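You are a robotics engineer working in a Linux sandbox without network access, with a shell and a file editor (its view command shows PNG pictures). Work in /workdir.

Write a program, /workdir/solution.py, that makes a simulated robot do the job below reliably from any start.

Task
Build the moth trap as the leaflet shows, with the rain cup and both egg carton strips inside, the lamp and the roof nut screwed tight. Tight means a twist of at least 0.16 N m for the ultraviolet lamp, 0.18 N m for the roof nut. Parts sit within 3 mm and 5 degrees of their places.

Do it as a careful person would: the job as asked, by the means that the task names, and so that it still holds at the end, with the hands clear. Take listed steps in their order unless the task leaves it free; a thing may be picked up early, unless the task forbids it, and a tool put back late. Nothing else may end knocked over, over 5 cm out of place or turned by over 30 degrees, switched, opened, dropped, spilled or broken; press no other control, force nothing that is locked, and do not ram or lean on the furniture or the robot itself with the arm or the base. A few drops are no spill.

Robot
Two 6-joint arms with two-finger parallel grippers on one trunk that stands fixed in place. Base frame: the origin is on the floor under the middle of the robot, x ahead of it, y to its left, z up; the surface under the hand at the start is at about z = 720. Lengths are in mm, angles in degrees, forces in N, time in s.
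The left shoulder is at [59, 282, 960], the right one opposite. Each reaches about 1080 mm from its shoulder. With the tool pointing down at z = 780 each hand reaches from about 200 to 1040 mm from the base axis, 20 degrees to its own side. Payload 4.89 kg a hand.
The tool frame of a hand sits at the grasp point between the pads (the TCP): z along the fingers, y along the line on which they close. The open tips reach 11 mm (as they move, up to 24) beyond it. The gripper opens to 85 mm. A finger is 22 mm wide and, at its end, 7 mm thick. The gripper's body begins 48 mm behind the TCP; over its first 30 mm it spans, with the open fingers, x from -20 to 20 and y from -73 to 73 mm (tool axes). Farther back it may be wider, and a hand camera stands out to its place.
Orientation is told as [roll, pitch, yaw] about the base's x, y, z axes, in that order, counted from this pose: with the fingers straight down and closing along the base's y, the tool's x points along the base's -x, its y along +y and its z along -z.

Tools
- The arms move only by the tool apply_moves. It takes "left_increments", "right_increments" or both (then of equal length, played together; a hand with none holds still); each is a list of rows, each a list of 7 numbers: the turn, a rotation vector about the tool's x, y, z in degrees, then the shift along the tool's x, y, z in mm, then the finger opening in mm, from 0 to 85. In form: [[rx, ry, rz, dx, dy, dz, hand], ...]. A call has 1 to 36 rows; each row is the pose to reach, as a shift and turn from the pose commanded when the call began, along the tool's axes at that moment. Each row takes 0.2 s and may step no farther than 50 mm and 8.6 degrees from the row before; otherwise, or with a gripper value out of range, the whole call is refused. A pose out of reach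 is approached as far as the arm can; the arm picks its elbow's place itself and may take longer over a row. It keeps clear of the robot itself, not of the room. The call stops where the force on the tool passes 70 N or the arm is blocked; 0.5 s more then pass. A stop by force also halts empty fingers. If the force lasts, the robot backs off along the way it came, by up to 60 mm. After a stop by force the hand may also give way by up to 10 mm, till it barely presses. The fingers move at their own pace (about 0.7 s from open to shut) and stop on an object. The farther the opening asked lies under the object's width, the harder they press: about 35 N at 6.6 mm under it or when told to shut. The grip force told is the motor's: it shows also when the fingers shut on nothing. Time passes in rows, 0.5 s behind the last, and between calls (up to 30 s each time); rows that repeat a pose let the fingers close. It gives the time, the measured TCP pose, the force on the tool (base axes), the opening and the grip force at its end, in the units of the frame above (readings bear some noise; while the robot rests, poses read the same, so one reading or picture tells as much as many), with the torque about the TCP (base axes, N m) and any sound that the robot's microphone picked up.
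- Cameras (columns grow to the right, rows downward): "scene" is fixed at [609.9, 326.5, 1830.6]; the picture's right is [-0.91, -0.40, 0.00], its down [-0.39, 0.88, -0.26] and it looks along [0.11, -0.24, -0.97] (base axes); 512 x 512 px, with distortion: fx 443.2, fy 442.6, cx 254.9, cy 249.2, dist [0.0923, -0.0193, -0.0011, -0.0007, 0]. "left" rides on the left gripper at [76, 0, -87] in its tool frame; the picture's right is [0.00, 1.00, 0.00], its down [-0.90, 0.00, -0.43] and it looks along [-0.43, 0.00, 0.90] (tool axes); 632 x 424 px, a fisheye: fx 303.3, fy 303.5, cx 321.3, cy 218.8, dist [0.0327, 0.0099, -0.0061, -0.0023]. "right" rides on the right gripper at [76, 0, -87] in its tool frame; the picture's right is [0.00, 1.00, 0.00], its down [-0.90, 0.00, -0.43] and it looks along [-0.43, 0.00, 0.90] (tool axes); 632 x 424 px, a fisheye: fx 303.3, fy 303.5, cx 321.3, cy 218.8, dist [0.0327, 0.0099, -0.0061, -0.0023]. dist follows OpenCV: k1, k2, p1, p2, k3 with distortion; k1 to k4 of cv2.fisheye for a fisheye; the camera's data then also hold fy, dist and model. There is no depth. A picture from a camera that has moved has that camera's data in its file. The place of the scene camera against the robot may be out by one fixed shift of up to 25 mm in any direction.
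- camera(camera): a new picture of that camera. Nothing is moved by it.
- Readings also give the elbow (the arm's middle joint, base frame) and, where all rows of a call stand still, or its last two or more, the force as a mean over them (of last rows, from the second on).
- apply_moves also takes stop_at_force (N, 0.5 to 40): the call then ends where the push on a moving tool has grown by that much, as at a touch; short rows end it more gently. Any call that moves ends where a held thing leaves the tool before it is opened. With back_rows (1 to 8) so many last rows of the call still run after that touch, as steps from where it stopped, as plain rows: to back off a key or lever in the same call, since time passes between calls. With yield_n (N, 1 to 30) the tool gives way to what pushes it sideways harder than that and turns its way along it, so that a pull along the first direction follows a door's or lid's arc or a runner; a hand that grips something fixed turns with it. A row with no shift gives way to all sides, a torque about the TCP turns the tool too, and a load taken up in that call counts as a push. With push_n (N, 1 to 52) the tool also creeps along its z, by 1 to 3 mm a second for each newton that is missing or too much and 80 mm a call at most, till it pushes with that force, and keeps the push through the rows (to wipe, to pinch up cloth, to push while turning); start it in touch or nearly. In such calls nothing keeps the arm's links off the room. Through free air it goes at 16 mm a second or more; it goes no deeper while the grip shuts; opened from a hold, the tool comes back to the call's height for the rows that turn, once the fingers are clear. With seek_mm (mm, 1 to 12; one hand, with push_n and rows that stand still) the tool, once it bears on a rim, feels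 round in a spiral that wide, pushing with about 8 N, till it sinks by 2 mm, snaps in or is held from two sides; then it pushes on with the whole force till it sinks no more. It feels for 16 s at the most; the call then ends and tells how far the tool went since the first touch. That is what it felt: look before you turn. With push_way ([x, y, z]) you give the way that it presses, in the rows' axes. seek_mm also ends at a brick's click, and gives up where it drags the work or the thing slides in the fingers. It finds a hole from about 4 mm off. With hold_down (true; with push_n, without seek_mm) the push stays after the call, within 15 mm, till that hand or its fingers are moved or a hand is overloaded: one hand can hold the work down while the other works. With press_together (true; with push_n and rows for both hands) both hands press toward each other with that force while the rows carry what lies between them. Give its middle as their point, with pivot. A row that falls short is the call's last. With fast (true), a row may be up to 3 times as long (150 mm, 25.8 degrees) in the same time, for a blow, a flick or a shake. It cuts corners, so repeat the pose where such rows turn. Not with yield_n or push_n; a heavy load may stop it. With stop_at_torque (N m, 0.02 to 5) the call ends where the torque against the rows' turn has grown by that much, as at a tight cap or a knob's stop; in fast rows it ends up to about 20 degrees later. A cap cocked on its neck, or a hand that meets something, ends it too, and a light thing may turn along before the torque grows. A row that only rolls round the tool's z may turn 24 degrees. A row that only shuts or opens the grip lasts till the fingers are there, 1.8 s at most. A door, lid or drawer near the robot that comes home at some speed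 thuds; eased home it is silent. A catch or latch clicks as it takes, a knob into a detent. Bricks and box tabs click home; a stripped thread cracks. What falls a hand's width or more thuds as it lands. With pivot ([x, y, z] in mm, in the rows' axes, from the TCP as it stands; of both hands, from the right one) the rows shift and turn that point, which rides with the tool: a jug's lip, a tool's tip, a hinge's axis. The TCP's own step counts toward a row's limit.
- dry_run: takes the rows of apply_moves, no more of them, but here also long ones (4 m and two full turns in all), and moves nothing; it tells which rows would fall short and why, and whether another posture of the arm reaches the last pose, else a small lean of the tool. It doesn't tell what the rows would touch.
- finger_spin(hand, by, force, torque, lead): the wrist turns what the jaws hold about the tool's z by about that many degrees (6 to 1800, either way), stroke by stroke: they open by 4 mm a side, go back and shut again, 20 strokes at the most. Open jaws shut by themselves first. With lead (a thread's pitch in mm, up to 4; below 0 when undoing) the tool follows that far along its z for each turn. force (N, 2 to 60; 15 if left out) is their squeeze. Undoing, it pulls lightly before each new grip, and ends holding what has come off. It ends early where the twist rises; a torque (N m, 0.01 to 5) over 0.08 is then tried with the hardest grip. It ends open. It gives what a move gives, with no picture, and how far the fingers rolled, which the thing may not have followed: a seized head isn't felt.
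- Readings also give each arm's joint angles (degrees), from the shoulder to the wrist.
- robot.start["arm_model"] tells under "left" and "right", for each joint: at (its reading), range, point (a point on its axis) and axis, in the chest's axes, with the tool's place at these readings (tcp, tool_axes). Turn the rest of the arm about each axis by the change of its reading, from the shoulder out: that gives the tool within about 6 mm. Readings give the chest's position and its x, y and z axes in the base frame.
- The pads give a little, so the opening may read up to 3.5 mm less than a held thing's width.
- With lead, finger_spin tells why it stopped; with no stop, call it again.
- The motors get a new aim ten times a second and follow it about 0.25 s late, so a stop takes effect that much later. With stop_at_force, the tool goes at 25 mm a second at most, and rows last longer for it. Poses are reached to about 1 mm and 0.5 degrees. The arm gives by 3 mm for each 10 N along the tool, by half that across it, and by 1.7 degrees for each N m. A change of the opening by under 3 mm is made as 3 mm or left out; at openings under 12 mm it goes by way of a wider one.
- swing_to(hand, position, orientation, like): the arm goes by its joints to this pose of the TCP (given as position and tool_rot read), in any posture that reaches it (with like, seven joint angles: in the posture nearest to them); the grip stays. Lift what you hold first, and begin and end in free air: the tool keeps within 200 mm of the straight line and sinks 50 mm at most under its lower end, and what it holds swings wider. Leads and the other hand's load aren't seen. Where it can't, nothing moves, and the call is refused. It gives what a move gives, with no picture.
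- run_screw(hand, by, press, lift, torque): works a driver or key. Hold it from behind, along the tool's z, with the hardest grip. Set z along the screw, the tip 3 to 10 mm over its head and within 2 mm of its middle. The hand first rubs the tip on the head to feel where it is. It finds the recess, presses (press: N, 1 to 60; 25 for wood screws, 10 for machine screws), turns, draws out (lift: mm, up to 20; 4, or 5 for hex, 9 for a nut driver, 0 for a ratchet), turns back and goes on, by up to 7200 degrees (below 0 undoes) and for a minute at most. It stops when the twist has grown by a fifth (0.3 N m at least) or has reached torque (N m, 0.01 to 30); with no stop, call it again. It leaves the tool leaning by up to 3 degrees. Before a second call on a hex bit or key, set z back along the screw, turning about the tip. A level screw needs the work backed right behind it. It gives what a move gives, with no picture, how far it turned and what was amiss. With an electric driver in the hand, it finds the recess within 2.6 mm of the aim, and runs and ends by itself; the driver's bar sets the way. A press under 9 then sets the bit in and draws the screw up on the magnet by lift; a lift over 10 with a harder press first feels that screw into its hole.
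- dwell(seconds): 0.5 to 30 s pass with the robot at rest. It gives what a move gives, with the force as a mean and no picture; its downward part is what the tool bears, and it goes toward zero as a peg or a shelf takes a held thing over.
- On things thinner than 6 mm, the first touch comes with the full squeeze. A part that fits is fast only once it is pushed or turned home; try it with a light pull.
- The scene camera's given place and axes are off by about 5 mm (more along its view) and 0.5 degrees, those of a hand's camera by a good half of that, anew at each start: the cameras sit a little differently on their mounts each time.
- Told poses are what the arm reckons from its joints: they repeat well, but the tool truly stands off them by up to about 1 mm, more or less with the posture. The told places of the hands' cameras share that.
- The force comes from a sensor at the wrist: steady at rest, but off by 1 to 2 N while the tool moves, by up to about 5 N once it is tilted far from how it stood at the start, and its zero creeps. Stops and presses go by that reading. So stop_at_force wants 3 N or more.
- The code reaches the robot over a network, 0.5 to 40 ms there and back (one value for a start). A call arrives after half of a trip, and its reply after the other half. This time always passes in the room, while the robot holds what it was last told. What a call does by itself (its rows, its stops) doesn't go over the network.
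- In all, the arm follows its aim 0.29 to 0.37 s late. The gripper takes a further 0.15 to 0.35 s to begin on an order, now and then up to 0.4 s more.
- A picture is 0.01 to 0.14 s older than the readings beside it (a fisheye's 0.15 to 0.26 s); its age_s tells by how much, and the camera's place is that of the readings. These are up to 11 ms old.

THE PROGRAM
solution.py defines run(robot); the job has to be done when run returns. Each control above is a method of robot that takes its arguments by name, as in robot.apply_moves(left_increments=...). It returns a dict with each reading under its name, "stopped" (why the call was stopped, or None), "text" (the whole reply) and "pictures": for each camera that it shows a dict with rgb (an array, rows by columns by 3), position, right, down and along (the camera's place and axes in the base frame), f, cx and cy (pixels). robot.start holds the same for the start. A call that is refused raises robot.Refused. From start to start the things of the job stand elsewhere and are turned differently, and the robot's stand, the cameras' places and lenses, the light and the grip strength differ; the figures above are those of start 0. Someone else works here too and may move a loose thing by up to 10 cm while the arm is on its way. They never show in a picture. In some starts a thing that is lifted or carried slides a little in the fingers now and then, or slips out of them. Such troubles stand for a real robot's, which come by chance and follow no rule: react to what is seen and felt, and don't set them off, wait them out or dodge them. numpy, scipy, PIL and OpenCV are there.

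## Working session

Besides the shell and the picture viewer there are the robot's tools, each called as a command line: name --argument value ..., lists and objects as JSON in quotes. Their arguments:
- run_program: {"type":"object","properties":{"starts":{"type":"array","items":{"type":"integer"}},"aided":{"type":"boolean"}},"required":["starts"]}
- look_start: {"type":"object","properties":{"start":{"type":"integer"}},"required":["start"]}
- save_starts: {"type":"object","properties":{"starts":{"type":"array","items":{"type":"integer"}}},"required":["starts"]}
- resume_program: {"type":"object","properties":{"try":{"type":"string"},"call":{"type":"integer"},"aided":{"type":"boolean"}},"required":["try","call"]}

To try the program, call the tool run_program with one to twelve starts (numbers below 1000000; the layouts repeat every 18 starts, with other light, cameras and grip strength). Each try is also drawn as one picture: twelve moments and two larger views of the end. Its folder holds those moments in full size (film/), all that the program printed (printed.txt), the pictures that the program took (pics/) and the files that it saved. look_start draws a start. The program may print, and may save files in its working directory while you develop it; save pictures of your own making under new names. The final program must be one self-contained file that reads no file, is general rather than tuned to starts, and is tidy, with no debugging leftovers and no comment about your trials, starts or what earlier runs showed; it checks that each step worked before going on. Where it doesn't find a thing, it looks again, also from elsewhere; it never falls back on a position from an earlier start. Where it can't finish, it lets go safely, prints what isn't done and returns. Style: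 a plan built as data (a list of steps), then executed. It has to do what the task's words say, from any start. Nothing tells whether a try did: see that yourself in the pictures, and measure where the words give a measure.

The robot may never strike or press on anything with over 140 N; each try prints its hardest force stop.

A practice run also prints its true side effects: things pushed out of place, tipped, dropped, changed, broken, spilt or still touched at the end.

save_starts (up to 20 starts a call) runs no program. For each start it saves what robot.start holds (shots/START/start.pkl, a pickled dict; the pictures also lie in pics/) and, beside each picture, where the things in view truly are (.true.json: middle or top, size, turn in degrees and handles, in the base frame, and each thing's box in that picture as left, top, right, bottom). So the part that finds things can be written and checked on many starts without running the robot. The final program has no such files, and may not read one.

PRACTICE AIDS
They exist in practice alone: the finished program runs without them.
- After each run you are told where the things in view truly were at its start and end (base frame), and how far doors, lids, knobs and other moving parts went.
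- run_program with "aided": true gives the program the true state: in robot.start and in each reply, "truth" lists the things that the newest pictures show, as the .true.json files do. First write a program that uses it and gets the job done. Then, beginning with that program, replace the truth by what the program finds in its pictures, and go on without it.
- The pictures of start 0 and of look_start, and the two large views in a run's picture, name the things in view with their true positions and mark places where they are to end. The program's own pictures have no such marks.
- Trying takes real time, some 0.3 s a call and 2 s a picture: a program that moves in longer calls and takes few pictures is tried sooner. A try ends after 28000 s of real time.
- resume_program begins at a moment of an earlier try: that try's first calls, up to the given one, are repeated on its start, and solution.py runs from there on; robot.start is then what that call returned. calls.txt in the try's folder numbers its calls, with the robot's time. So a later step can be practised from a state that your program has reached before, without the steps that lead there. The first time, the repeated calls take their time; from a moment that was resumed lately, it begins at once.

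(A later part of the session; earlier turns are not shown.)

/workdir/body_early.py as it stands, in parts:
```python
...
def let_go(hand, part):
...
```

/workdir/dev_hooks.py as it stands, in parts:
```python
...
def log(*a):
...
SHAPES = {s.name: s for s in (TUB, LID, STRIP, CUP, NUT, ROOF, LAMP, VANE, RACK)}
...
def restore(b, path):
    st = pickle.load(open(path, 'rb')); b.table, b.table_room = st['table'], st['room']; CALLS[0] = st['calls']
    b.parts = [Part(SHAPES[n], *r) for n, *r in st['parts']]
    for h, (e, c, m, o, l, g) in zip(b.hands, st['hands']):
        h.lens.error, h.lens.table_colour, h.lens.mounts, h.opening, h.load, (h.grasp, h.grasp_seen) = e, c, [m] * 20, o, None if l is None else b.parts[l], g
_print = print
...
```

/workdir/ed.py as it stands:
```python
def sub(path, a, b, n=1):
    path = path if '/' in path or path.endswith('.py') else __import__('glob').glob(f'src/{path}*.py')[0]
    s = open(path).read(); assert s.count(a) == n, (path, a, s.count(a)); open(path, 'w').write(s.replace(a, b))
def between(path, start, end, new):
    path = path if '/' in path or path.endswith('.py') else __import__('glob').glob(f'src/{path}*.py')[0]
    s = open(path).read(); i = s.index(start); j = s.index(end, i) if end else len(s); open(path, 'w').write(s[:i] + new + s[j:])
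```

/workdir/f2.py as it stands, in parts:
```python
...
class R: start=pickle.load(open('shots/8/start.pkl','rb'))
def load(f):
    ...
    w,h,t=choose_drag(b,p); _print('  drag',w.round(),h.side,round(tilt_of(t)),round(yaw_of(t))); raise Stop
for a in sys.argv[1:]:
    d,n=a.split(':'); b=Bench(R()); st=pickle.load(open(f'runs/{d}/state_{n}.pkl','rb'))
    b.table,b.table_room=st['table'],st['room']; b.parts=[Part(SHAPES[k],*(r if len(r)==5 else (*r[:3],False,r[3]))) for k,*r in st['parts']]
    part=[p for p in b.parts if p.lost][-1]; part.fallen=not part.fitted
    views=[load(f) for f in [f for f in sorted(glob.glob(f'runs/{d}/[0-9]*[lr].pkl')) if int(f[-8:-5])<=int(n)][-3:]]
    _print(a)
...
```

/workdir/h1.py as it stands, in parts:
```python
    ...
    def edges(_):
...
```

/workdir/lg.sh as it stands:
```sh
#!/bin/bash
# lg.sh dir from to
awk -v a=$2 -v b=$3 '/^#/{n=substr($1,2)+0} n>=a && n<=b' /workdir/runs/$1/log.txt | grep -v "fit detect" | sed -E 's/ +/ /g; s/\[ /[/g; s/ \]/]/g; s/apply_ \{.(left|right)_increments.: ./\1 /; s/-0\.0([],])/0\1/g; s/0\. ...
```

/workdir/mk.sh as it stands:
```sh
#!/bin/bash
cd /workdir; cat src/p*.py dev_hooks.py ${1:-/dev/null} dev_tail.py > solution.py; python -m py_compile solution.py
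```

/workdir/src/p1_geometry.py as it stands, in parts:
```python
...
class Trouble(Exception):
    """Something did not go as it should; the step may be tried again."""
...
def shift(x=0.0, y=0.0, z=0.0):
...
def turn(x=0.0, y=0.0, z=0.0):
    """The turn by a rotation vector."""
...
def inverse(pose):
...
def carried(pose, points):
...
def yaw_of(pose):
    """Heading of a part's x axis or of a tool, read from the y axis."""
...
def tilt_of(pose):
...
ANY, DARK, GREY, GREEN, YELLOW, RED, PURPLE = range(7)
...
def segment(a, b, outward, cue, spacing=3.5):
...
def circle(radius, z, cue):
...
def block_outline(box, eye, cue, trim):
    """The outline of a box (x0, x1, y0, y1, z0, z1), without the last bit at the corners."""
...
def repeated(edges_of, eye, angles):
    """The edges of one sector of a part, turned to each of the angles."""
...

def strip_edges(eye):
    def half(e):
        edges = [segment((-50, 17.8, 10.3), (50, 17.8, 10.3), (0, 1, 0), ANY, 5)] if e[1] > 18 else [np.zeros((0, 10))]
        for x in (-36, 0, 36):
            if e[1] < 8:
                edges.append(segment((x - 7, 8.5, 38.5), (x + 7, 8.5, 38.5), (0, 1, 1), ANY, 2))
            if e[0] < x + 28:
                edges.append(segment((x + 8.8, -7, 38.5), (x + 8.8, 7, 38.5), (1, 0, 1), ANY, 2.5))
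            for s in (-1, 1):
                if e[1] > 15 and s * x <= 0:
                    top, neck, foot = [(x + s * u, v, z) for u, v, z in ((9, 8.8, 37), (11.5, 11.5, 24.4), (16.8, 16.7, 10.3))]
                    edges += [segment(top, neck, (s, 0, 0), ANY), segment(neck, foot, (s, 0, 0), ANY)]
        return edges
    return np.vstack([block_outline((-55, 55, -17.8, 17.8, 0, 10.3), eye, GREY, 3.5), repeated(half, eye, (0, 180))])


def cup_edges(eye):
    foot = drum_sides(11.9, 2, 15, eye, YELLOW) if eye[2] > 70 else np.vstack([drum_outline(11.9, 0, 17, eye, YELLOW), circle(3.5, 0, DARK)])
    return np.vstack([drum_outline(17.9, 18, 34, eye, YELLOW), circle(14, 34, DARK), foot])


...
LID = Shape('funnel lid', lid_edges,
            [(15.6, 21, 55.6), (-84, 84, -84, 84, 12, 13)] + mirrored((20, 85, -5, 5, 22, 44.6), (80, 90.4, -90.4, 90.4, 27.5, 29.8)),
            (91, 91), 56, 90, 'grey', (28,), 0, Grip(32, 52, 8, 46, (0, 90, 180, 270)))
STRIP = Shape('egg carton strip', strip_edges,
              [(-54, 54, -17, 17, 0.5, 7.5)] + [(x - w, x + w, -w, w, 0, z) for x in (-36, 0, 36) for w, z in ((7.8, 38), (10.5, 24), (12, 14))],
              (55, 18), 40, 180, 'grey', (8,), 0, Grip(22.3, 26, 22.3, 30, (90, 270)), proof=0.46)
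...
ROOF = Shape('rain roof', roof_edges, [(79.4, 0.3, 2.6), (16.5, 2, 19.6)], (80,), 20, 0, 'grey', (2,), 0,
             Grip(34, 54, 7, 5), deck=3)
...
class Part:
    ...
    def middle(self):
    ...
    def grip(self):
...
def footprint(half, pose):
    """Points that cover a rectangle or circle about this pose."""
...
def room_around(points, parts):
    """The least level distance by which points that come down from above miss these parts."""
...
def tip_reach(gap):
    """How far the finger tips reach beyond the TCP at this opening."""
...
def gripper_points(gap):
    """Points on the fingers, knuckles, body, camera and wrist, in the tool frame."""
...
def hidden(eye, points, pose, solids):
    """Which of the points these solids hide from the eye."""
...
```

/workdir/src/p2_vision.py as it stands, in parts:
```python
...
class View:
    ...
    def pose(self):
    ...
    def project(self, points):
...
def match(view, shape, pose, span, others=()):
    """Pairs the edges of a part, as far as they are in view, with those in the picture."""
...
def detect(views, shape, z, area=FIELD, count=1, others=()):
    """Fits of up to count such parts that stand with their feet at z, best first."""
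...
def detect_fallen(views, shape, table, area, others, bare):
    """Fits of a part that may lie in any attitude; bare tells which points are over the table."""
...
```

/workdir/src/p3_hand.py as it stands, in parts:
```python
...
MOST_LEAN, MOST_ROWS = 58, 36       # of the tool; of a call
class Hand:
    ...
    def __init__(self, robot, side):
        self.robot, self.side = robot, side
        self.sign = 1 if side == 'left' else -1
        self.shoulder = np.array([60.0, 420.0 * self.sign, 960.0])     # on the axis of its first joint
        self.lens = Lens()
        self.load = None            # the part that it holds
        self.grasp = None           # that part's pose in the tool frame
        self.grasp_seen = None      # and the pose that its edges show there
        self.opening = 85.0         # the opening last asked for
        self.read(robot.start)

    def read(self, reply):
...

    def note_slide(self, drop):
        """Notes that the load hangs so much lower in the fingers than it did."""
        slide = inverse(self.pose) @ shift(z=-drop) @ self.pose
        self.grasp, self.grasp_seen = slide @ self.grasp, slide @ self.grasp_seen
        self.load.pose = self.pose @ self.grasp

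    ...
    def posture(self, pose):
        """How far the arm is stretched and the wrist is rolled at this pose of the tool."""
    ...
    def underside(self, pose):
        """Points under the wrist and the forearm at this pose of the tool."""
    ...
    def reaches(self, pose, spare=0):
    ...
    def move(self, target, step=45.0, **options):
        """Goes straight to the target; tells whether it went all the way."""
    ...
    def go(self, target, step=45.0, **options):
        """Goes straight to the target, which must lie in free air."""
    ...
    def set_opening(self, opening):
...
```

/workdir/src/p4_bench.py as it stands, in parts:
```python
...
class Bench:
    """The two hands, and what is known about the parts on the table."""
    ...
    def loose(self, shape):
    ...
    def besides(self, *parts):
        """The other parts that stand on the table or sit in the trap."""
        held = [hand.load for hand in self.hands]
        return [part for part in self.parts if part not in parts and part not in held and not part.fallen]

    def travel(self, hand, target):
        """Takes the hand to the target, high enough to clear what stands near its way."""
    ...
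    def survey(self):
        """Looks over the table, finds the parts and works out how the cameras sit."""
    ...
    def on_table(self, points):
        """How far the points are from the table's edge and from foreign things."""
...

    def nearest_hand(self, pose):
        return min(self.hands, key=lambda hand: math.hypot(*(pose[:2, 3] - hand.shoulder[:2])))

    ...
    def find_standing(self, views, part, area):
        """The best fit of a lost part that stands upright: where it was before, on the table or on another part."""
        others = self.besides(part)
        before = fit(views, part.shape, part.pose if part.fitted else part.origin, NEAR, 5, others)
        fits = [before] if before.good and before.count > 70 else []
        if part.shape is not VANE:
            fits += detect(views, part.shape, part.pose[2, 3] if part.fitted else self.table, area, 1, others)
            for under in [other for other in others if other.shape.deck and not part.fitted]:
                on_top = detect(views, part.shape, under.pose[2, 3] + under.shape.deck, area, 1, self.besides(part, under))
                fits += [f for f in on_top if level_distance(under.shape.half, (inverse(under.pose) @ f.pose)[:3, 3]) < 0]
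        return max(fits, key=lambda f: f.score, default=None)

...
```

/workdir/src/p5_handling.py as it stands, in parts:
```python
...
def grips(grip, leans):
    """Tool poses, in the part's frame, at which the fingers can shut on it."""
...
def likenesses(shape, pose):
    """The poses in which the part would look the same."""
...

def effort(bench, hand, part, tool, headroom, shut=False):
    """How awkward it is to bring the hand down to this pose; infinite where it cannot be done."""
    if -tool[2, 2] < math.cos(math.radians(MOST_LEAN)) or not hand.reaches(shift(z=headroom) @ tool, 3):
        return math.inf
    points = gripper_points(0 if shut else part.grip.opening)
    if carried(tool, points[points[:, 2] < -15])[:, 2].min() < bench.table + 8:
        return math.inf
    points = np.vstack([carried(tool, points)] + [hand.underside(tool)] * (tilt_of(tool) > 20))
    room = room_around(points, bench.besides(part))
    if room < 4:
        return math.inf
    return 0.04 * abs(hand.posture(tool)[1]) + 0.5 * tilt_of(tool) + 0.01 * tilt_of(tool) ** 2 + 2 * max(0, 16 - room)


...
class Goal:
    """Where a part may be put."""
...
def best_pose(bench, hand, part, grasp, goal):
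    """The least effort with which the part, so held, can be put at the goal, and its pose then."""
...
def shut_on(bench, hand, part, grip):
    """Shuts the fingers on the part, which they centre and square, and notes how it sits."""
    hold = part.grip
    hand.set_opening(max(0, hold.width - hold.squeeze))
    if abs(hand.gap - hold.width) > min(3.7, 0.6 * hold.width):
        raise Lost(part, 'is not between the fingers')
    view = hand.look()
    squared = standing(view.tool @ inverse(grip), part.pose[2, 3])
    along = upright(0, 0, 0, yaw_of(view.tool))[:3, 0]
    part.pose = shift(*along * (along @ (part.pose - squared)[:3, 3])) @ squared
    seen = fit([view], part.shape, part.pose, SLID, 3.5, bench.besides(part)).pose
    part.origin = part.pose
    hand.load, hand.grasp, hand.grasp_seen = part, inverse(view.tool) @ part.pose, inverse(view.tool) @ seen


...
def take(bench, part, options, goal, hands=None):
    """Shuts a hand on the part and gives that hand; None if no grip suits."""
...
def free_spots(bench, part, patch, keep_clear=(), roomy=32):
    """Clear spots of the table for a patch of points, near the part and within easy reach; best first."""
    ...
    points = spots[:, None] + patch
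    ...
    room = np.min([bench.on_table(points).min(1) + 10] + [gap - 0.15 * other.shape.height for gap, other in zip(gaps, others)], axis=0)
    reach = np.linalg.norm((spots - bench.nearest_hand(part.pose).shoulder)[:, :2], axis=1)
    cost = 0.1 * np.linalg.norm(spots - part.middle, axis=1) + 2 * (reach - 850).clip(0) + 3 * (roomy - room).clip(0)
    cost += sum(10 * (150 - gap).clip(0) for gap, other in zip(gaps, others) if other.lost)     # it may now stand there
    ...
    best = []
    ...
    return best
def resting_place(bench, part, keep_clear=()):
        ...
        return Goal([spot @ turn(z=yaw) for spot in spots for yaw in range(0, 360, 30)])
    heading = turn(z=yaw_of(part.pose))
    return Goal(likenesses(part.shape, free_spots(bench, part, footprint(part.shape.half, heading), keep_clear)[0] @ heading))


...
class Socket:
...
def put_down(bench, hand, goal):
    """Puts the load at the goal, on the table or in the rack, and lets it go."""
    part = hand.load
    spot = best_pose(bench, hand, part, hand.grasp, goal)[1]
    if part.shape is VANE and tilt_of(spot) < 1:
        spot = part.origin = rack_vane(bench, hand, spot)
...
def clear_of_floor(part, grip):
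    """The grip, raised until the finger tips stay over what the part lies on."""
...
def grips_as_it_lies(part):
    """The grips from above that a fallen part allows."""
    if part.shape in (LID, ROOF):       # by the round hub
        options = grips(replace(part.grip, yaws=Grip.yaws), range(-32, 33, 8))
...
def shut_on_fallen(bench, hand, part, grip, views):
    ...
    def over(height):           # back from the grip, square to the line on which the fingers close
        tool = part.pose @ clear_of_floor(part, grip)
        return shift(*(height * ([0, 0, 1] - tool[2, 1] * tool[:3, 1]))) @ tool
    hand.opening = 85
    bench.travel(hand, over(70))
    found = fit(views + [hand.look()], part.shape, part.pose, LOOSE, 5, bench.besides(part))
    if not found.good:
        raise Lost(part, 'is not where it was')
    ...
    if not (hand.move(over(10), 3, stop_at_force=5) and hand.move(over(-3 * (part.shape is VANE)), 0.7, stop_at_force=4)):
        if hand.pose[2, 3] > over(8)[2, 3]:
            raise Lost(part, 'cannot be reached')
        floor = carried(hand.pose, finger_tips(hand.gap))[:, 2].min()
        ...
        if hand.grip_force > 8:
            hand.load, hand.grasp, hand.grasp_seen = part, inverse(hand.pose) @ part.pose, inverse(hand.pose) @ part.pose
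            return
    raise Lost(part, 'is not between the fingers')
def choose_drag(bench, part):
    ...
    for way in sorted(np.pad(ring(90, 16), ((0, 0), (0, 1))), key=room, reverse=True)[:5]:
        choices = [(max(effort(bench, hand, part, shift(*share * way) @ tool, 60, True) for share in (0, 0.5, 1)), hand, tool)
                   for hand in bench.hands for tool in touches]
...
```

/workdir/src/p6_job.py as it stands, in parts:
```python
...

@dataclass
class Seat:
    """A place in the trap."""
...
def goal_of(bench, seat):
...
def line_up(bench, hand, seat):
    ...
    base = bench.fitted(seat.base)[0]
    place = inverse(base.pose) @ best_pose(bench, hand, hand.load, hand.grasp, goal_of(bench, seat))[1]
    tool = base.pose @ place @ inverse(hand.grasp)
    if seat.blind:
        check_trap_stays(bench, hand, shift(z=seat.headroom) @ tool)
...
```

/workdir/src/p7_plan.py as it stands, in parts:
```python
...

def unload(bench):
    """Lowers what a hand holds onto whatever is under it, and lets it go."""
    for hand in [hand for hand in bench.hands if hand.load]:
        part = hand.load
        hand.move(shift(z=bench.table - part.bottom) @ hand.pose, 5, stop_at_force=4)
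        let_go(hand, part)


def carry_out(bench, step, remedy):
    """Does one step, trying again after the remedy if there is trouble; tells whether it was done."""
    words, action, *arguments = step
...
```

```bash
cd /workdir && cat vis.py | head -50; cat > f4.py <<'E'
# f4.py dir:state : zoomed strip with best fit
import pickle,sys,glob
exec(open('f2.py').read().split('for a in sys.argv')[0])
fit=_fit
from dev import tile
ims=[]
for a in sys.argv[1:]:
    d,n,extra=(a.split(':')+[''])[:3]; b=Bench(R()); st=pickle.load(open(f'runs/{d}/state_{n}.pkl','rb'))
    b.table,b.table_room=st['table'],st['room']; b.parts=[Part(SHAPES[k],*r) for k,*r in st['parts']]
    part=[p for p in b.parts if p.lost][-1]; part.fallen=True
    fs=[f for f in sorted(glob.glob(f'runs/{d}/[0-9]*[lr].pkl')) if int(f[-8:-5])<=int(n)][-3:]
    views=[load(f) for f in fs]; x,y=part.middle[:2]
    fits=detect_fallen(views,STRIP,b.table,(x-240,x+240,y-240,y+240),b.besides(part),lambda p:b.on_table(p)>2)
    best=max(fits,key=lambda f:f.score); _print(round(math.degrees(math.acos(best.pose[2,2]))),best.support)
    if extra: views.append(load(glob.glob(f'runs/{d}/{extra}[lr].pkl')[0]))
    for v in views:
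        c=v.project(Part(STRIP,best.pose).middle[None])[0]; dist=np.linalg.norm(v.pose[:3,3]-best.pose[:3,3]); h=int(21000/dist); S=160/h
        M=np.array([[S,0,160-S*c[0]],[0,S,160-S*c[1]]]); im=cv2.warpAffine(v.rgb,M,(320,320),flags=cv2.INTER_CUBIC).clip(0,255).astype(np.uint8).copy()
        raw=im.copy()
        m=match(v,STRIP,best.pose,2.5,b.besides(part)); e=STRIP.edges(carried(inverse(best.pose),v.pose[:3,3])); P=carried(best.pose,e[:,:3]); P=P[~hidden(v.pose[:3,3],P,best.pose,STRIP.solids)]
        for u in v.project(P)@M[:,:2].T+M[:,2]: cv2.circle(im,(int(u[0]),int(u[1])),1,(255,0,0),-1)
        ims+=[raw,im]
cv2.imwrite('v/m.png',np.vstack([np.hstack(ims[i:i+4]) for i in range(0,len(ims)//4*4,4)])[...,::-1])
E
python f4.py 032_start63:235:240
```

```text
exec(open('/workdir/src/p1_geometry.py').read()); exec(open('/workdir/src/p2_vision.py').read())
import pickle, json, glob, time
np.set_printoptions(precision=2, suppress=True, linewidth=200)
def oldview(f, lens):
    r = pickle.load(open(f, 'rb')); tp, tR, side, w = r['tool']; T = np.eye(4); T[:3, :3] = tR; T[:3, 3] = tp
    return View(r['pictures'][side], lens, T, w)
def truth(s):
    T = {}
    for c in ('scene', 'left', 'right'):
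        for t in json.load(open(f'/workdir/shots/{s%18}/pics/000_{c}.true.json'))['things']: T[(t['name'], tuple(t['centre']))] = t
    return list(T.values())
def load(f, lens=None):
    r = pickle.load(open(f, 'rb'))
    if lens is None:
        lens = Lens(); lens.error = r['error']; lens.table_colour = r['table_colour']; lens.mounts = [r['mount']] * 30
    v = View(r['picture'], lens, r['tool'], r['gap']); v.name = f.split('/')[-1][:-4]
    return v
def overlay(v, items, crop=None, scale=2, gamma=0.75):
    im = cv2.resize((255 * (v.rgb[:, :, ::-1] / 255) ** gamma).astype(np.uint8), None, fx=scale, fy=scale, interpolation=cv2.INTER_CUBIC)
    for sh, pose in items:
        eye = v.pose[:3, 3]; e = sh.edges(carried(inverse(pose), eye)); p = carried(pose, e[:, :3])
        p = p[v.shows(p) & ~hidden(eye, p, pose, sh.solids)]
        for u in v.project(p): cv2.circle(im, tuple(int(round(((c + .5) * scale - .5) * 16)) for c in u), 12, (0, 0, 255), -1, cv2.LINE_AA, 4)
    if crop: im = im[int(crop[1] * scale):int(crop[3] * scale), int(crop[0] * scale):int(crop[2] * scale)].copy()
    cv2.putText(im, v.name, (4, 14), 0, 0.5, (0, 255, 255), 1)
    return im
99 0.6096997690531177
```

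View /workdir/v/m.png

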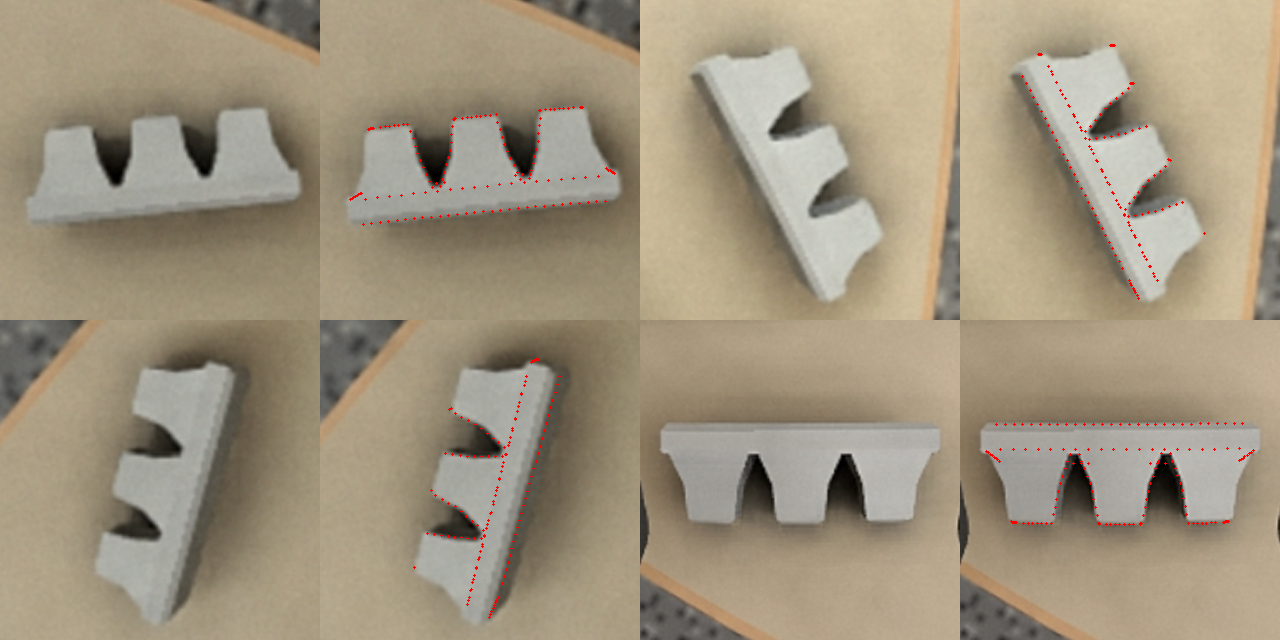

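```bash
cd /workdir && cp -r src src_v6 && python - <<'E'
from ed import *
sub('p1', '''def strip_edges(eye):
''', '''def cone_outline(eye):
    """The outline of one of the strip's square cones."""
    def quarter(e):
        edges = [np.zeros((0, 10))]
        for w0, z0, w1, z1 in ((16.8, 10.3, 11.5, 24.4), (11.5, 24.4, 8.8, 38.5)):
            facing = (e[:2] - w0) * (z1 - z0) + (e[2] - z0) * (w0 - w1) > 0
            if facing[0] != facing[1]:
                edges.append(segment((w0, w0, z0), (w1, w1, z1), (1, 1, 0), GREY))
        if facing[0] != (e[2] > z1):
            edges.append(segment((w1, -7, z1), (w1, 7, z1), (1, 0, 1), GREY, 2.5))
        return edges
    return repeated(quarter, eye, (0, 90, 180, 270))


def strip_edges(eye):
''')
sub('p1', '''    return np.vstack([block_outline((-55, 55, -17.8, 17.8, 0, 10.3), eye, GREY, 3.5), repeated(half, eye, (0, 180))])''',
'''    foot = block_outline((-55, 55, -17.8, 17.8, 0, 10.3), eye, GREY, 3.5)
    if eye[2] < 0.5 * np.linalg.norm(eye):      # seen from its side
        return np.vstack([foot] + [cone_outline(eye - [x, 0, 0]) + np.r_[x, np.zeros(9)] for x in (-36, 0, 36)])
    return np.vstack([foot, repeated(half, eye, (0, 180))])''')
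E
./mk.sh; python f3.py 032_start63:196 032_start63:209 032_start63:222 032_start63:235 032_start63:158 032_start63:171 032_start59:153 | grep -v '^    '; python f4.py 032_start63:235:240
```

```text
032_start63:196 ['108/s0.65/310/11.4/b-1', '108/s0.65/310/11.4/b-1', '108/s0.65/309/11.4/b-1', '108/s0.65/309/11.4/b-1', '108/s0.65/309/11.4/b-1', '108/s0.64/308/11.3/b-1', '98/s0.52/243/8.1/b-4', '98/s0.51/241/8.0/b-4']
032_start63:209 ['102/s0.55/255/8.7/b-2', '102/s0.54/254/8.7/b-2', '101/s0.54/253/8.6/b-2', '101/s0.54/253/8.6/b-2', '101/s0.54/253/8.6/b-2', '101/s0.54/253/8.6/b-2', '102/s0.54/253/8.6/b-2', '101/s0.54/253/8.6/b-2']
032_start63:222 ['109/s0.68/325/12.2/b-0', '98/s0.60/282/10.1/b-3', '99/s0.60/280/10.0/b-3', '99/s0.60/280/10.0/b-3', '98/s0.59/277/9.9/b-3', '98/s0.59/277/9.9/b-3', '98/s0.59/276/9.8/b-3', '98/s0.59/276/9.8/b-3']
032_start63:235 ['100/s0.59/277/9.9/b-4', '100/s0.59/276/9.8/b-4', '100/s0.59/276/9.8/b-4', '100/s0.59/275/9.8/b-4', '98/s0.57/267/9.3/b-4', '98/s0.57/267/9.3/b-4', '98/s0.57/266/9.3/b-4', '98/s0.57/266/9.3/b-4']
032_start63:158 ['122/s0.82/370/15.9/b6', '122/s0.82/370/15.9/b6', '129/s0.59/263/9.6/b6', '84/s0.53/236/8.1/b3', '83/s0.51/226/7.6/b3', '151/s0.53/208/7.6/b9', '83/s0.50/224/7.5/b4', '84/s0.51/215/7.5/b2']
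032_start63:171 ['122/s0.81/362/15.3/b6', '122/s0.81/362/15.3/b6', '122/s0.81/362/15.3/b6', '122/s0.81/362/15.3/b6', '122/s0.81/362/15.3/b6', '129/s0.60/266/9.8/b7', '129/s0.59/263/9.6/b7', '129/s0.59/261/9.5/b7']
032_start59:153 ['116/s0.88/405/17.7/b6', '103/s0.60/282/10.1/b12', '103/s0.60/281/10.1/b12', '103/s0.60/279/10.0/b12', '87/s0.54/244/8.4/b15', '8/s0.49/235/7.6/b5', '10/s0.47/230/7.2/b5', '167/s0.56/147/6.8/b7']
100 0.5931477516059958
```

View /workdir/v/m.png

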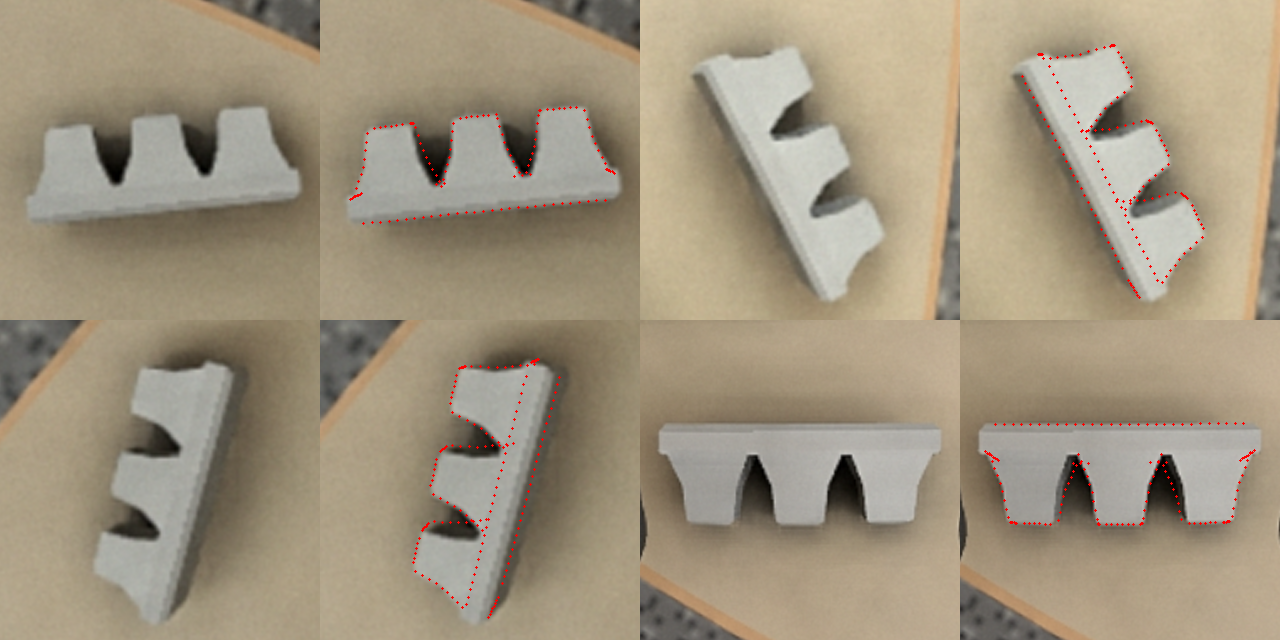

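```bash
cd /workdir && cp src_v6/p1_geometry.py src/ && python - <<'E'
from ed import *
between('p1', 'def strip_edges(eye):', 'def cup_edges', '''def strip_edges(eye):
    from_above = eye[2] > 0.5 * np.linalg.norm(eye)

    def half(e):
        edges = [np.zeros((0, 10))]
        if e[1] > 18 and (from_above or e[2] < 0):
            edges.append(segment((-50, 17.8, 10.3 * from_above), (50, 17.8, 10.3 * from_above), (0, 1, -1), ANY, 5))
        for x in (-36, 0, 36):
            if (e[1] < 8) == (e[2] > 38.5):
                edges.append(segment((x - 7, 8.5, 38.5), (x + 7, 8.5, 38.5), (0, 1, 1), ANY, 2))
            if e[0] < x + 28:
                edges.append(segment((x + 8.8, -7, 38.5), (x + 8.8, 7, 38.5), (1, 0, 1), ANY, 2.5))
            for s in (-1, 1):
                if e[1] > 15 and (s * x <= 0 or not from_above):
                    top, neck, foot = [(x + s * u, v, z) for u, v, z in ((9, 8.8, 37), (11.5, 11.5, 24.4), (16.8, 16.7, 10.3))]
                    edges += [segment(top, neck, (s, 0, 0), ANY), segment(neck, foot, (s, 0, 0), ANY)]
        return edges
    return np.vstack([block_outline((-55, 55, -17.8, 17.8, 0, 10.3), eye, GREY, 3.5), repeated(half, eye, (0, 180))])


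''')
E
./mk.sh; python f3.py 032_start63:196 032_start63:209 032_start63:222 032_start63:235 032_start63:158 032_start63:171 032_start59:153 | cut -c1-200; python f4.py 032_start63:235:240
```

```text
032_start63:196 ['101/s0.67/332/12.2/b-2', '101/s0.66/331/12.1/b-2', '101/s0.66/331/12.1/b-2', '101/s0.66/331/12.1/b-2', '101/s0.66/331/12.1/b-2', '101/s0.66/331/12.1/b-2', '101/s0.66/331/12.1/b-2', '
    ['129/s0.40/218/5.9/b-3', '105/s0.67/360/12.8/b0', '105/s0.67/360/12.8/b0', '101/s0.66/331/12.1/b-2', '101/s0.66/331/12.1/b-2', '101/s0.67/331/12.1/b-2', '101/s0.67/332/12.2/b-2', '100/s0.66/327/1
032_start63:209 ['99/s0.74/371/14.3/b-3', '99/s0.74/371/14.3/b-3', '99/s0.74/371/14.3/b-3', '99/s0.74/371/14.3/b-3', '99/s0.74/371/14.3/b-3', '99/s0.74/371/14.3/b-3', '99/s0.74/370/14.3/b-3', '99/s0.7
    ['112/s0.72/385/14.1/b-2', '106/s0.72/357/13.6/b1', '99/s0.75/372/14.4/b-3', '99/s0.75/372/14.4/b-3', '99/s0.74/371/14.3/b-3', '99/s0.74/371/14.3/b-3', '99/s0.74/371/14.3/b-3', '82/s0.48/217/7.1/b
032_start63:222 ['99/s0.73/363/13.9/b-3', '99/s0.73/363/13.9/b-3', '99/s0.73/363/13.9/b-3', '99/s0.73/363/13.9/b-3', '99/s0.73/363/13.9/b-3', '99/s0.73/363/13.9/b-3', '99/s0.73/363/13.9/b-3', '99/s0.7
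    ['39/s0.54/245/8.5/b-16', '83/s0.54/241/8.4/b-10', '99/s0.73/362/13.8/b-3', '99/s0.73/363/13.9/b-3', '99/s0.73/363/13.9/b-3', '99/s0.73/363/13.9/b-3', '99/s0.73/363/13.9/b-3', '99/s0.75/375/14.4/b
032_start63:235 ['99/s0.74/369/14.2/b-4', '99/s0.74/369/14.2/b-4', '99/s0.74/369/14.2/b-4', '99/s0.74/369/14.2/b-4', '99/s0.74/369/14.2/b-4', '99/s0.74/369/14.2/b-4', '99/s0.74/369/14.2/b-4', '99/s0.7
    ['41/s0.53/247/8.4/b-22', '41/s0.53/244/8.2/b-22', '99/s0.74/368/14.2/b-4', '99/s0.74/369/14.2/b-4', '99/s0.74/369/14.2/b-4', '99/s0.74/368/14.2/b-4', '99/s0.74/369/14.2/b-4', '98/s0.73/366/14.1/b
032_start63:158 ['119/s0.77/416/15.7/b6', '119/s0.77/416/15.7/b6', '129/s0.51/277/8.6/b8', '86/s0.52/253/8.3/b-1', '86/s0.52/252/8.2/b-1', '86/s0.51/250/8.1/b-1', '86/s0.51/249/8.1/b-1', '86/s0.51/250
    ['54/s0.53/241/8.2/b-11', '53/s0.54/243/8.3/b-11', '86/s0.52/251/8.2/b-1', '119/s0.77/416/15.7/b6', '119/s0.77/416/15.7/b6', '119/s0.77/416/15.7/b6', '119/s0.77/416/15.7/b6', '139/s0.49/265/8.0/b-
032_start63:171 ['119/s0.79/424/16.2/b6', '119/s0.78/423/16.1/b6', '139/s0.53/288/9.0/b-1', '139/s0.53/286/9.0/b-1', '129/s0.50/261/8.1/b8', '129/s0.50/261/8.1/b7', '86/s0.51/249/8.0/b-0', '129/s0.50/
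    ['55/s0.52/235/8.0/b-11', '62/s0.52/241/8.1/b-15', '86/s0.51/249/8.0/b-0', '119/s0.78/423/16.1/b6', '119/s0.79/424/16.2/b6', '119/s0.79/424/16.2/b6', '119/s0.79/424/16.2/b6', '139/s0.54/289/9.1/b-
032_start59:153 ['115/s0.81/439/17.0/b6', '8/s0.49/235/7.6/b5', '10/s0.47/230/7.2/b5', '176/s0.53/150/6.5/b5', '176/s0.53/150/6.5/b5', '176/s0.52/148/6.4/b5']
    ['79/s0.56/247/8.8/b-1', '80/s0.56/247/8.8/b-1', '80/s0.56/247/8.8/b-1', '115/s0.81/439/17.0/b6', '115/s0.81/439/17.0/b6', '115/s0.81/439/17.0/b6', '133/s0.56/305/9.8/b-0', '133/s0.56/301/9.6/b-0'
99 0.7409638554216867
```

View /workdir/v/m.png

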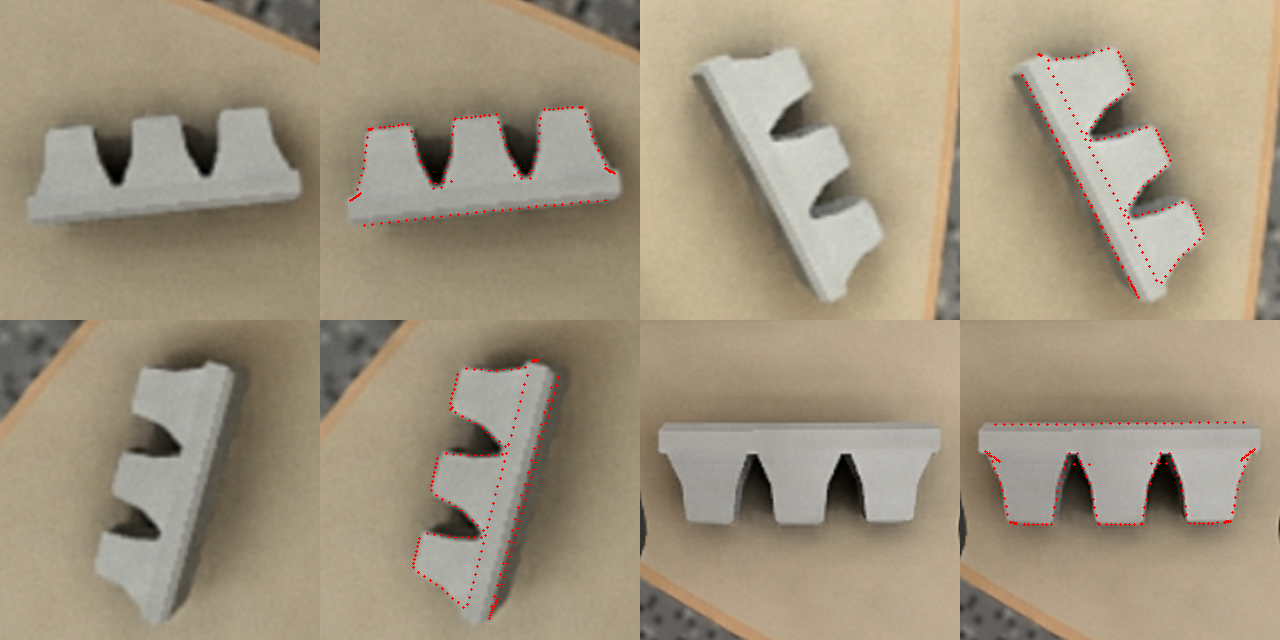

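```bash
cd /workdir && python - <<'E'
from ed import *
sub('p3', '''        self.grasp_seen = None      # and the pose that its edges show there
''', '''        self.grasp_seen = None      # and the pose that its edges show there
        self.source = None          # that part's pose when it was gripped
''')
sub('p3', '''    def note_slide(self, drop):''', '''    def note_load(self, part, tool, seen):
        self.load, self.source = part, part.pose
        self.grasp, self.grasp_seen = inverse(tool) @ part.pose, inverse(tool) @ seen

    def note_slide(self, drop):''')
sub('p5', '''    part.origin = part.pose
    hand.load, hand.grasp, hand.grasp_seen = part, inverse(view.tool) @ part.pose, inverse(view.tool) @ seen
''', '''    part.origin = part.pose
    hand.note_load(part, view.tool, seen)
''')
sub('p5', '''            hand.load, hand.grasp, hand.grasp_seen = part, inverse(hand.pose) @ part.pose, inverse(hand.pose) @ part.pose
''', '''            hand.note_load(part, hand.pose, part.pose)
''')
between('p5', 'def effort(', '@dataclass\nclass Goal', '''def effort(bench, hand, part, tool, headroom, opening=None):
    """How awkward it is to bring the hand down to this pose; infinite where it cannot be done.
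    Until the part is gripped, some room is kept in reserve."""
    reserve = 0 if hand.load is part else 3
    if -tool[2, 2] < math.cos(math.radians(MOST_LEAN + 3 - reserve)) or not hand.reaches(shift(z=headroom) @ tool, reserve):
        return math.inf
    points = gripper_points(part.grip.opening if opening is None else opening)
    if carried(tool, points[points[:, 2] < -15])[:, 2].min() < bench.table + 5 + reserve:
        return math.inf
    points = np.vstack([carried(tool, points)] + [hand.underside(tool)] * (tilt_of(tool) > 20))
    room = room_around(points, bench.besides(part))
    if room < 1 + reserve:
        return math.inf
    return 0.04 * abs(hand.posture(tool)[1]) + 0.5 * tilt_of(tool) + 0.01 * tilt_of(tool) ** 2 + 2 * max(0, 16 - room)


''')
sub('p5', "shift(*share * way) @ tool, 60, True)", "shift(*share * way) @ tool, 60, opening=0)")
sub('p5', '''    reach = np.linalg.norm((spots - bench.nearest_hand(part.pose).shoulder)[:, :2], axis=1)
''', '''    hand = bench.holder(part) or bench.nearest_hand(part.pose)
    reach = np.linalg.norm((spots - hand.shoulder)[:, :2], axis=1)
''')
sub('p4', '''    def nearest_hand(self, pose):''', '''    def holder(self, part):
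        return next((hand for hand in self.hands if hand.load is part), None)

    def nearest_hand(self, pose):''')
sub('p4', '''        held = [hand.load for hand in self.hands]
        return [part for part in self.parts if part not in parts and part not in held and not part.fallen]''',
'''        return [part for part in self.parts if part not in parts and not self.holder(part) and not part.fallen]''')
sub('p5', '''    heading = turn(z=yaw_of(part.pose))
    return Goal(likenesses(part.shape, free_spots(bench, part, footprint(part.shape.half, heading), keep_clear)[0] @ heading))
''', '''    heading, hand = turn(z=yaw_of(part.pose)), bench.holder(part)
    spots = free_spots(bench, part, footprint(part.shape.half, heading), keep_clear)
    goals = [Goal(likenesses(part.shape, spot @ heading)) for spot in spots]
    return next((goal for goal in goals if hand and best_pose(bench, hand, part, hand.grasp, goal)[0] < math.inf), goals[0])
''')
sub('p5', '''    """Puts the load at the goal, on the table or in the rack, and lets it go."""
    part = hand.load
    spot = best_pose(bench, hand, part, hand.grasp, goal)[1]
''', '''    """Puts the load at the goal, on the table or in the rack, or else where it came from; and lets it go."""
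    part = hand.load
    least, spot = best_pose(bench, hand, part, hand.grasp, goal)
    if least == math.inf:
        spot = hand.source
''')
sub('p6', '''    place = inverse(base.pose) @ best_pose(bench, hand, hand.load, hand.grasp, goal_of(bench, seat))[1]
    tool = base.pose @ place @ inverse(hand.grasp)
''', '''    least, home = best_pose(bench, hand, hand.load, hand.grasp, goal_of(bench, seat))
    if least == math.inf:
        raise Trouble(f'the {hand.load.shape.name} cannot be brought to its place')
    place, tool = inverse(base.pose) @ home, home @ inverse(hand.grasp)
''')
between('p7', 'def unload(bench):', 'def carry_out', '''def unload(bench):
    """Takes what a hand holds back to where it came from, lowers it until it touches and lets it go."""
    for hand in [hand for hand in bench.hands if hand.load]:
        part, tool = hand.load, hand.source @ inverse(hand.grasp)
        bench.travel(hand, shift(z=30) @ tool)
        hand.move(shift(z=-8) @ tool, 2, stop_at_force=4)
        let_go(hand, part)


''')
sub('p5', '''        tool = part.pose @ clear_of_floor(part, grip)
        return shift(*(height * ([0, 0, 1] - tool[2, 1] * tool[:3, 1]))) @ tool
''', '''        tool = part.pose @ clear_of_floor(part, grip)
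        way = height * ([0, 0, 1] - tool[2, 1] * tool[:3, 1])
        if part.shape is STRIP:     # and no nearer to its foot, where the cones are wider
            way += min(height, 30) * max(0, -part.pose[2, 2]) * part.pose[:3, 2]
        return shift(*way) @ tool
''')
sub('p5', '''        if hand.pose[2, 3] > over(8)[2, 3]:
''', '''        if hand.pose[2, 3] > over(8)[2, 3] and hand.grip_force < 0.8:       # else it is wedged between the fingers
''')
sub('p5', '''    if part.shape in (LID, ROOF):       # by the round hub''', '''    if part.shape is STRIP and part.pose[2, 2] < -0.65:     # its foot covers the cones
        return []
    if part.shape in (LID, ROOF):       # by the round hub''')
sub('p4', '''            fits += detect(views, part.shape, part.pose[2, 3] if part.fitted else self.table, area, 1, others)
''', '''            level = detect(views, part.shape, part.pose[2, 3] if part.fitted else self.table, area, 1, others)
            fits += [f for f in level if self.on_table(f.pose[:3, 3]) > 0]
''')
E
sed -i 's/(h.grasp, h.grasp_seen) = e, c/(h.grasp, h.grasp_seen) = e, c/' dev_hooks.py
cat > body_gap.py <<'E'

def run(robot):
    b = Bench(robot); b.survey()
    for part in b.loose(STRIP):
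        hand = take(b, part, grips(part.grip, (0,)), Goal([part.pose]))
        if not hand: continue
        hand.load = None
        for depth in (0, 5):
            for o in (26, 29, 32, 35, 38, 41, 26):
                hand.set_opening(o); log('! open', depth, o, hand.gap, hand.grip_force)
            hand.move(shift(z=-5) @ hand.pose, 1, stop_at_force=4); log('! down', hand.pose[2, 3] - tip_reach(26) - b.table, hand.gap, hand.stopped)
        for o in (29, 32):
            hand.set_opening(o); hand.move(shift(z=-10) @ hand.pose, 1, stop_at_force=4); log('! down', o, hand.pose[2, 3] - tip_reach(26) - b.table, hand.gap, hand.grip_force, bool(hand.stopped))
        break
E
./mk.sh body_gap.py; grep -n "screw_home" -A3 src/p6_job.py | head -8
```

```text
154:def screw_home(hand, seat):
155-    """Starts the thread under a light push, then spins the part until the wrist feels the twist."""
156-    part, start, hand.load = hand.load, hand.pose, None
157-    length = 360 * seat.socket.inside / seat.pitch
--
200:        screw_home(hand, seat)
201-    let_go(hand, part)
202-    part.pose, part.fitted = home, True
```

run_program --starts '[59]'

```text
start 59: the program ran to its end; ended at 108 s after 53 calls; force stops 0; side effects: trap carton is still touched; picture: runs/033_start59/film.png
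truly, at the start (base frame, mm): moth trap tub middle [876.0, 148.0, 757.0], turned -127.0 degrees; egg carton strip middle [972.0, -155.0, 740.0], turned 49.0 degrees; egg carton strip middle [711.0, -335.0, 740.0], turned 51.0 degrees; rain cup middle [614.0, -25.0, 737.0], turned 68.0 degrees; funnel lid middle [851.0, 514.0, 748.0], turned -56.0 degrees; vane middle [650.0, 558.0, 774.0], turned -94.0 degrees; vane middle [647.0, 516.0, 774.0], turned -94.0 degrees; vane middle [643.0, 475.0, 774.0], turned -94.0 degrees; vane middle [640.0, 433.0, 774.0], turned -94.0 degrees; rain roof middle [810.0, -80.0, 730.0], turned -90.0 degrees; ultraviolet lamp middle [636.0, 381.0, 793.0], turned -94.0 degrees; roof nut middle [946.0, -58.0, 728.0], turned 112.0 degrees; vane rack middle [643.0, 469.0, 732.0], turned -94.0 degrees
truly, at the end (base frame, mm): moth trap tub middle [876.0, 148.0, 757.0], turned -127.0 degrees; egg carton strip middle [972.0, -155.0, 740.0], turned 49.0 degrees; egg carton strip middle [715.0, -338.0, 740.0], turned 50.0 degrees; rain cup middle [614.0, -25.0, 737.0], turned 68.0 degrees; funnel lid middle [851.0, 514.0, 748.0], turned -56.0 degrees; vane middle [650.0, 558.0, 774.0], turned -94.0 degrees; vane middle [647.0, 516.0, 774.0], turned -94.0 degrees; vane middle [643.0, 475.0, 774.0], turned -94.0 degrees; vane middle [640.0, 433.0, 774.0], turned -94.0 degrees; rain roof middle [810.0, -80.0, 730.0], turned -90.0 degrees; ultraviolet lamp middle [636.0, 381.0, 793.0], turned -94.0 degrees; roof nut middle [946.0, -58.0, 728.0], turned 112.0 degrees; vane rack middle [643.0, 469.0, 732.0], turned -94.0 degrees
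```

```bash
cd /workdir && grep '^! [od]' runs/033_start59/log.txt | cut -c1-100; ./lg.sh 033_start59 33 53 | grep '^#' | sed 's/.*->//' | cut -c1-110
```

```text
! open 0 26 26.4 0.2
! open 0 29 29.3 0.0
! open 0 32 31.9 0.0
! open 0 35 34.8 0.0
! open 0 38 38.1 0.0
! open 0 41 40.7 0.1
! open 0 26 26.4 0.1
! down 27.37049328080957 25.5 None
! open 5 26 25.5 0.1
! open 5 29 28.4 0.2
! open 5 32 32.3 0.0
! open 5 35 35.2 0.0
! open 5 38 39.2 0.0
! open 5 41 42.0 0.0
! open 5 26 25.5 0.0
! down 26.170493280809637 26.0 stopped in row 4 (right hand): the force on the tool changed by as mu
! down 29 25.670493280809637 28.4 0.0 True
! down 32 25.570493280809615 31.7 0.1 True
#33 look 033r
 p[711.2 -336. 775.1] rot[0.2 0.1 -40.1] F[0.7 -0.5 1.1] T[0.06 0.09 0.02] gap26.4 gf0.2 
 p[711.2 -336. 775.3] rot[0.2 0.1 -40.1] F[1.1 -0.5 1.7] T[0.05 0.13 0.02] gap29.3 gf0.0 
 p[711.2 -336. 775.3] rot[0.1 0.1 -40.1] F[0.6 -0.3 1.] T[0.03 0.07 0.02] gap31.9 gf0.0 
 p[711.2 -336. 775.2] rot[0.1 0.1 -40.1] F[0.8 -0.6 1.2] T[0.06 0.1 0.02] gap34.8 gf0.0 
 p[711.1 -335.7 777.2] rot[0. 0. -40.1] F[0.4 0.2 3.2] T[0.02 0.1 0.] gap38.1 gf0.0 
 p[711.2 -335.7 777.] rot[0. 0. -40.1] F[0.1 0. 5.8] T[0.01 0.13 0.] gap40.7 gf0.1 
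 p[711.3 -336.3 775.5] rot[0. 0. -40.2] F[-0.1 -0.5 0.6] T[0.08 -0.04 0.] gap26.4 gf0.1 
 p[711.5 -336.1 771.4] rot[0. 0. -40.2] F[0.5 -0.8 2.] T[0.12 0. 0.02] gap25.5 gf0.0 
 p[711.5 -336.1 771.4] rot[0. 0. -40.2] F[0.5 -0.8 2.3] T[0.1 0. 0.03] gap25.5 gf0.1 
 p[711.5 -336.1 771.4] rot[0. -0.1 -40.2] F[0.4 -0.5 3.6] T[0.07 0.05 0.01] gap28.4 gf0.2 
 p[711.5 -336.1 771.3] rot[0. -0.1 -40.2] F[0.6 -0.8 3.4] T[0.08 0.06 0.01] gap32.3 gf0.0 
 p[711.2 -336.3 770.8] rot[0. -0.1 -40.2] F[0.2 -0.4 2.5] T[0.06 0.02 0.] gap35.2 gf0.0 
 p[711. -336.3 770.6] rot[0. -0.1 -40.2] F[0.3 -0.7 0.6] T[0.08 0.03 0.01] gap39.2 gf0.0 
 p[711.5 -336.3 772.1] rot[0.1 -0.2 -40.2] F[0.3 -0.3 4.4] T[0.02 -0.03 0.] gap42.0 gf0.0 
 p[711.4 -336.1 770.5] rot[0. -0.2 -40.2] F[0.4 -0.4 1.5] T[0.07 0.08 0.02] gap25.5 gf0.0 
 p[711.4 -336. 770.2] rot[0. -0.2 -40.2] F[0.9 -0.5 0.4] T[0.06 0.13 0.01] gap26.0 gf0.1 stopped in row 4 (rig
 p[711.4 -336.1 770.2] rot[0. -0.2 -40.2] F[0.6 -0.2 0.2] T[0.03 0.09 0.01] gap28.4 gf0.1 
 p[711.5 -336. 769.7] rot[0.1 -0.2 -40.2] F[0.6 -0.2 1.] T[0.06 0.09 0.] gap28.4 gf0.0 stopped in row 5 (right
 p[711.5 -336.1 769.6] rot[0.1 -0.2 -40.2] F[0.5 0. 0.6] T[0. 0.06 0.] gap31.7 gf0.0 
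 p[711.5 -336. 769.6] rot[0.1 -0.2 -40.2] F[0.3 -0.2 0.9] T[0.06 0.05 0.01] gap31.7 gf0.1 stopped in row 4 (ri
```

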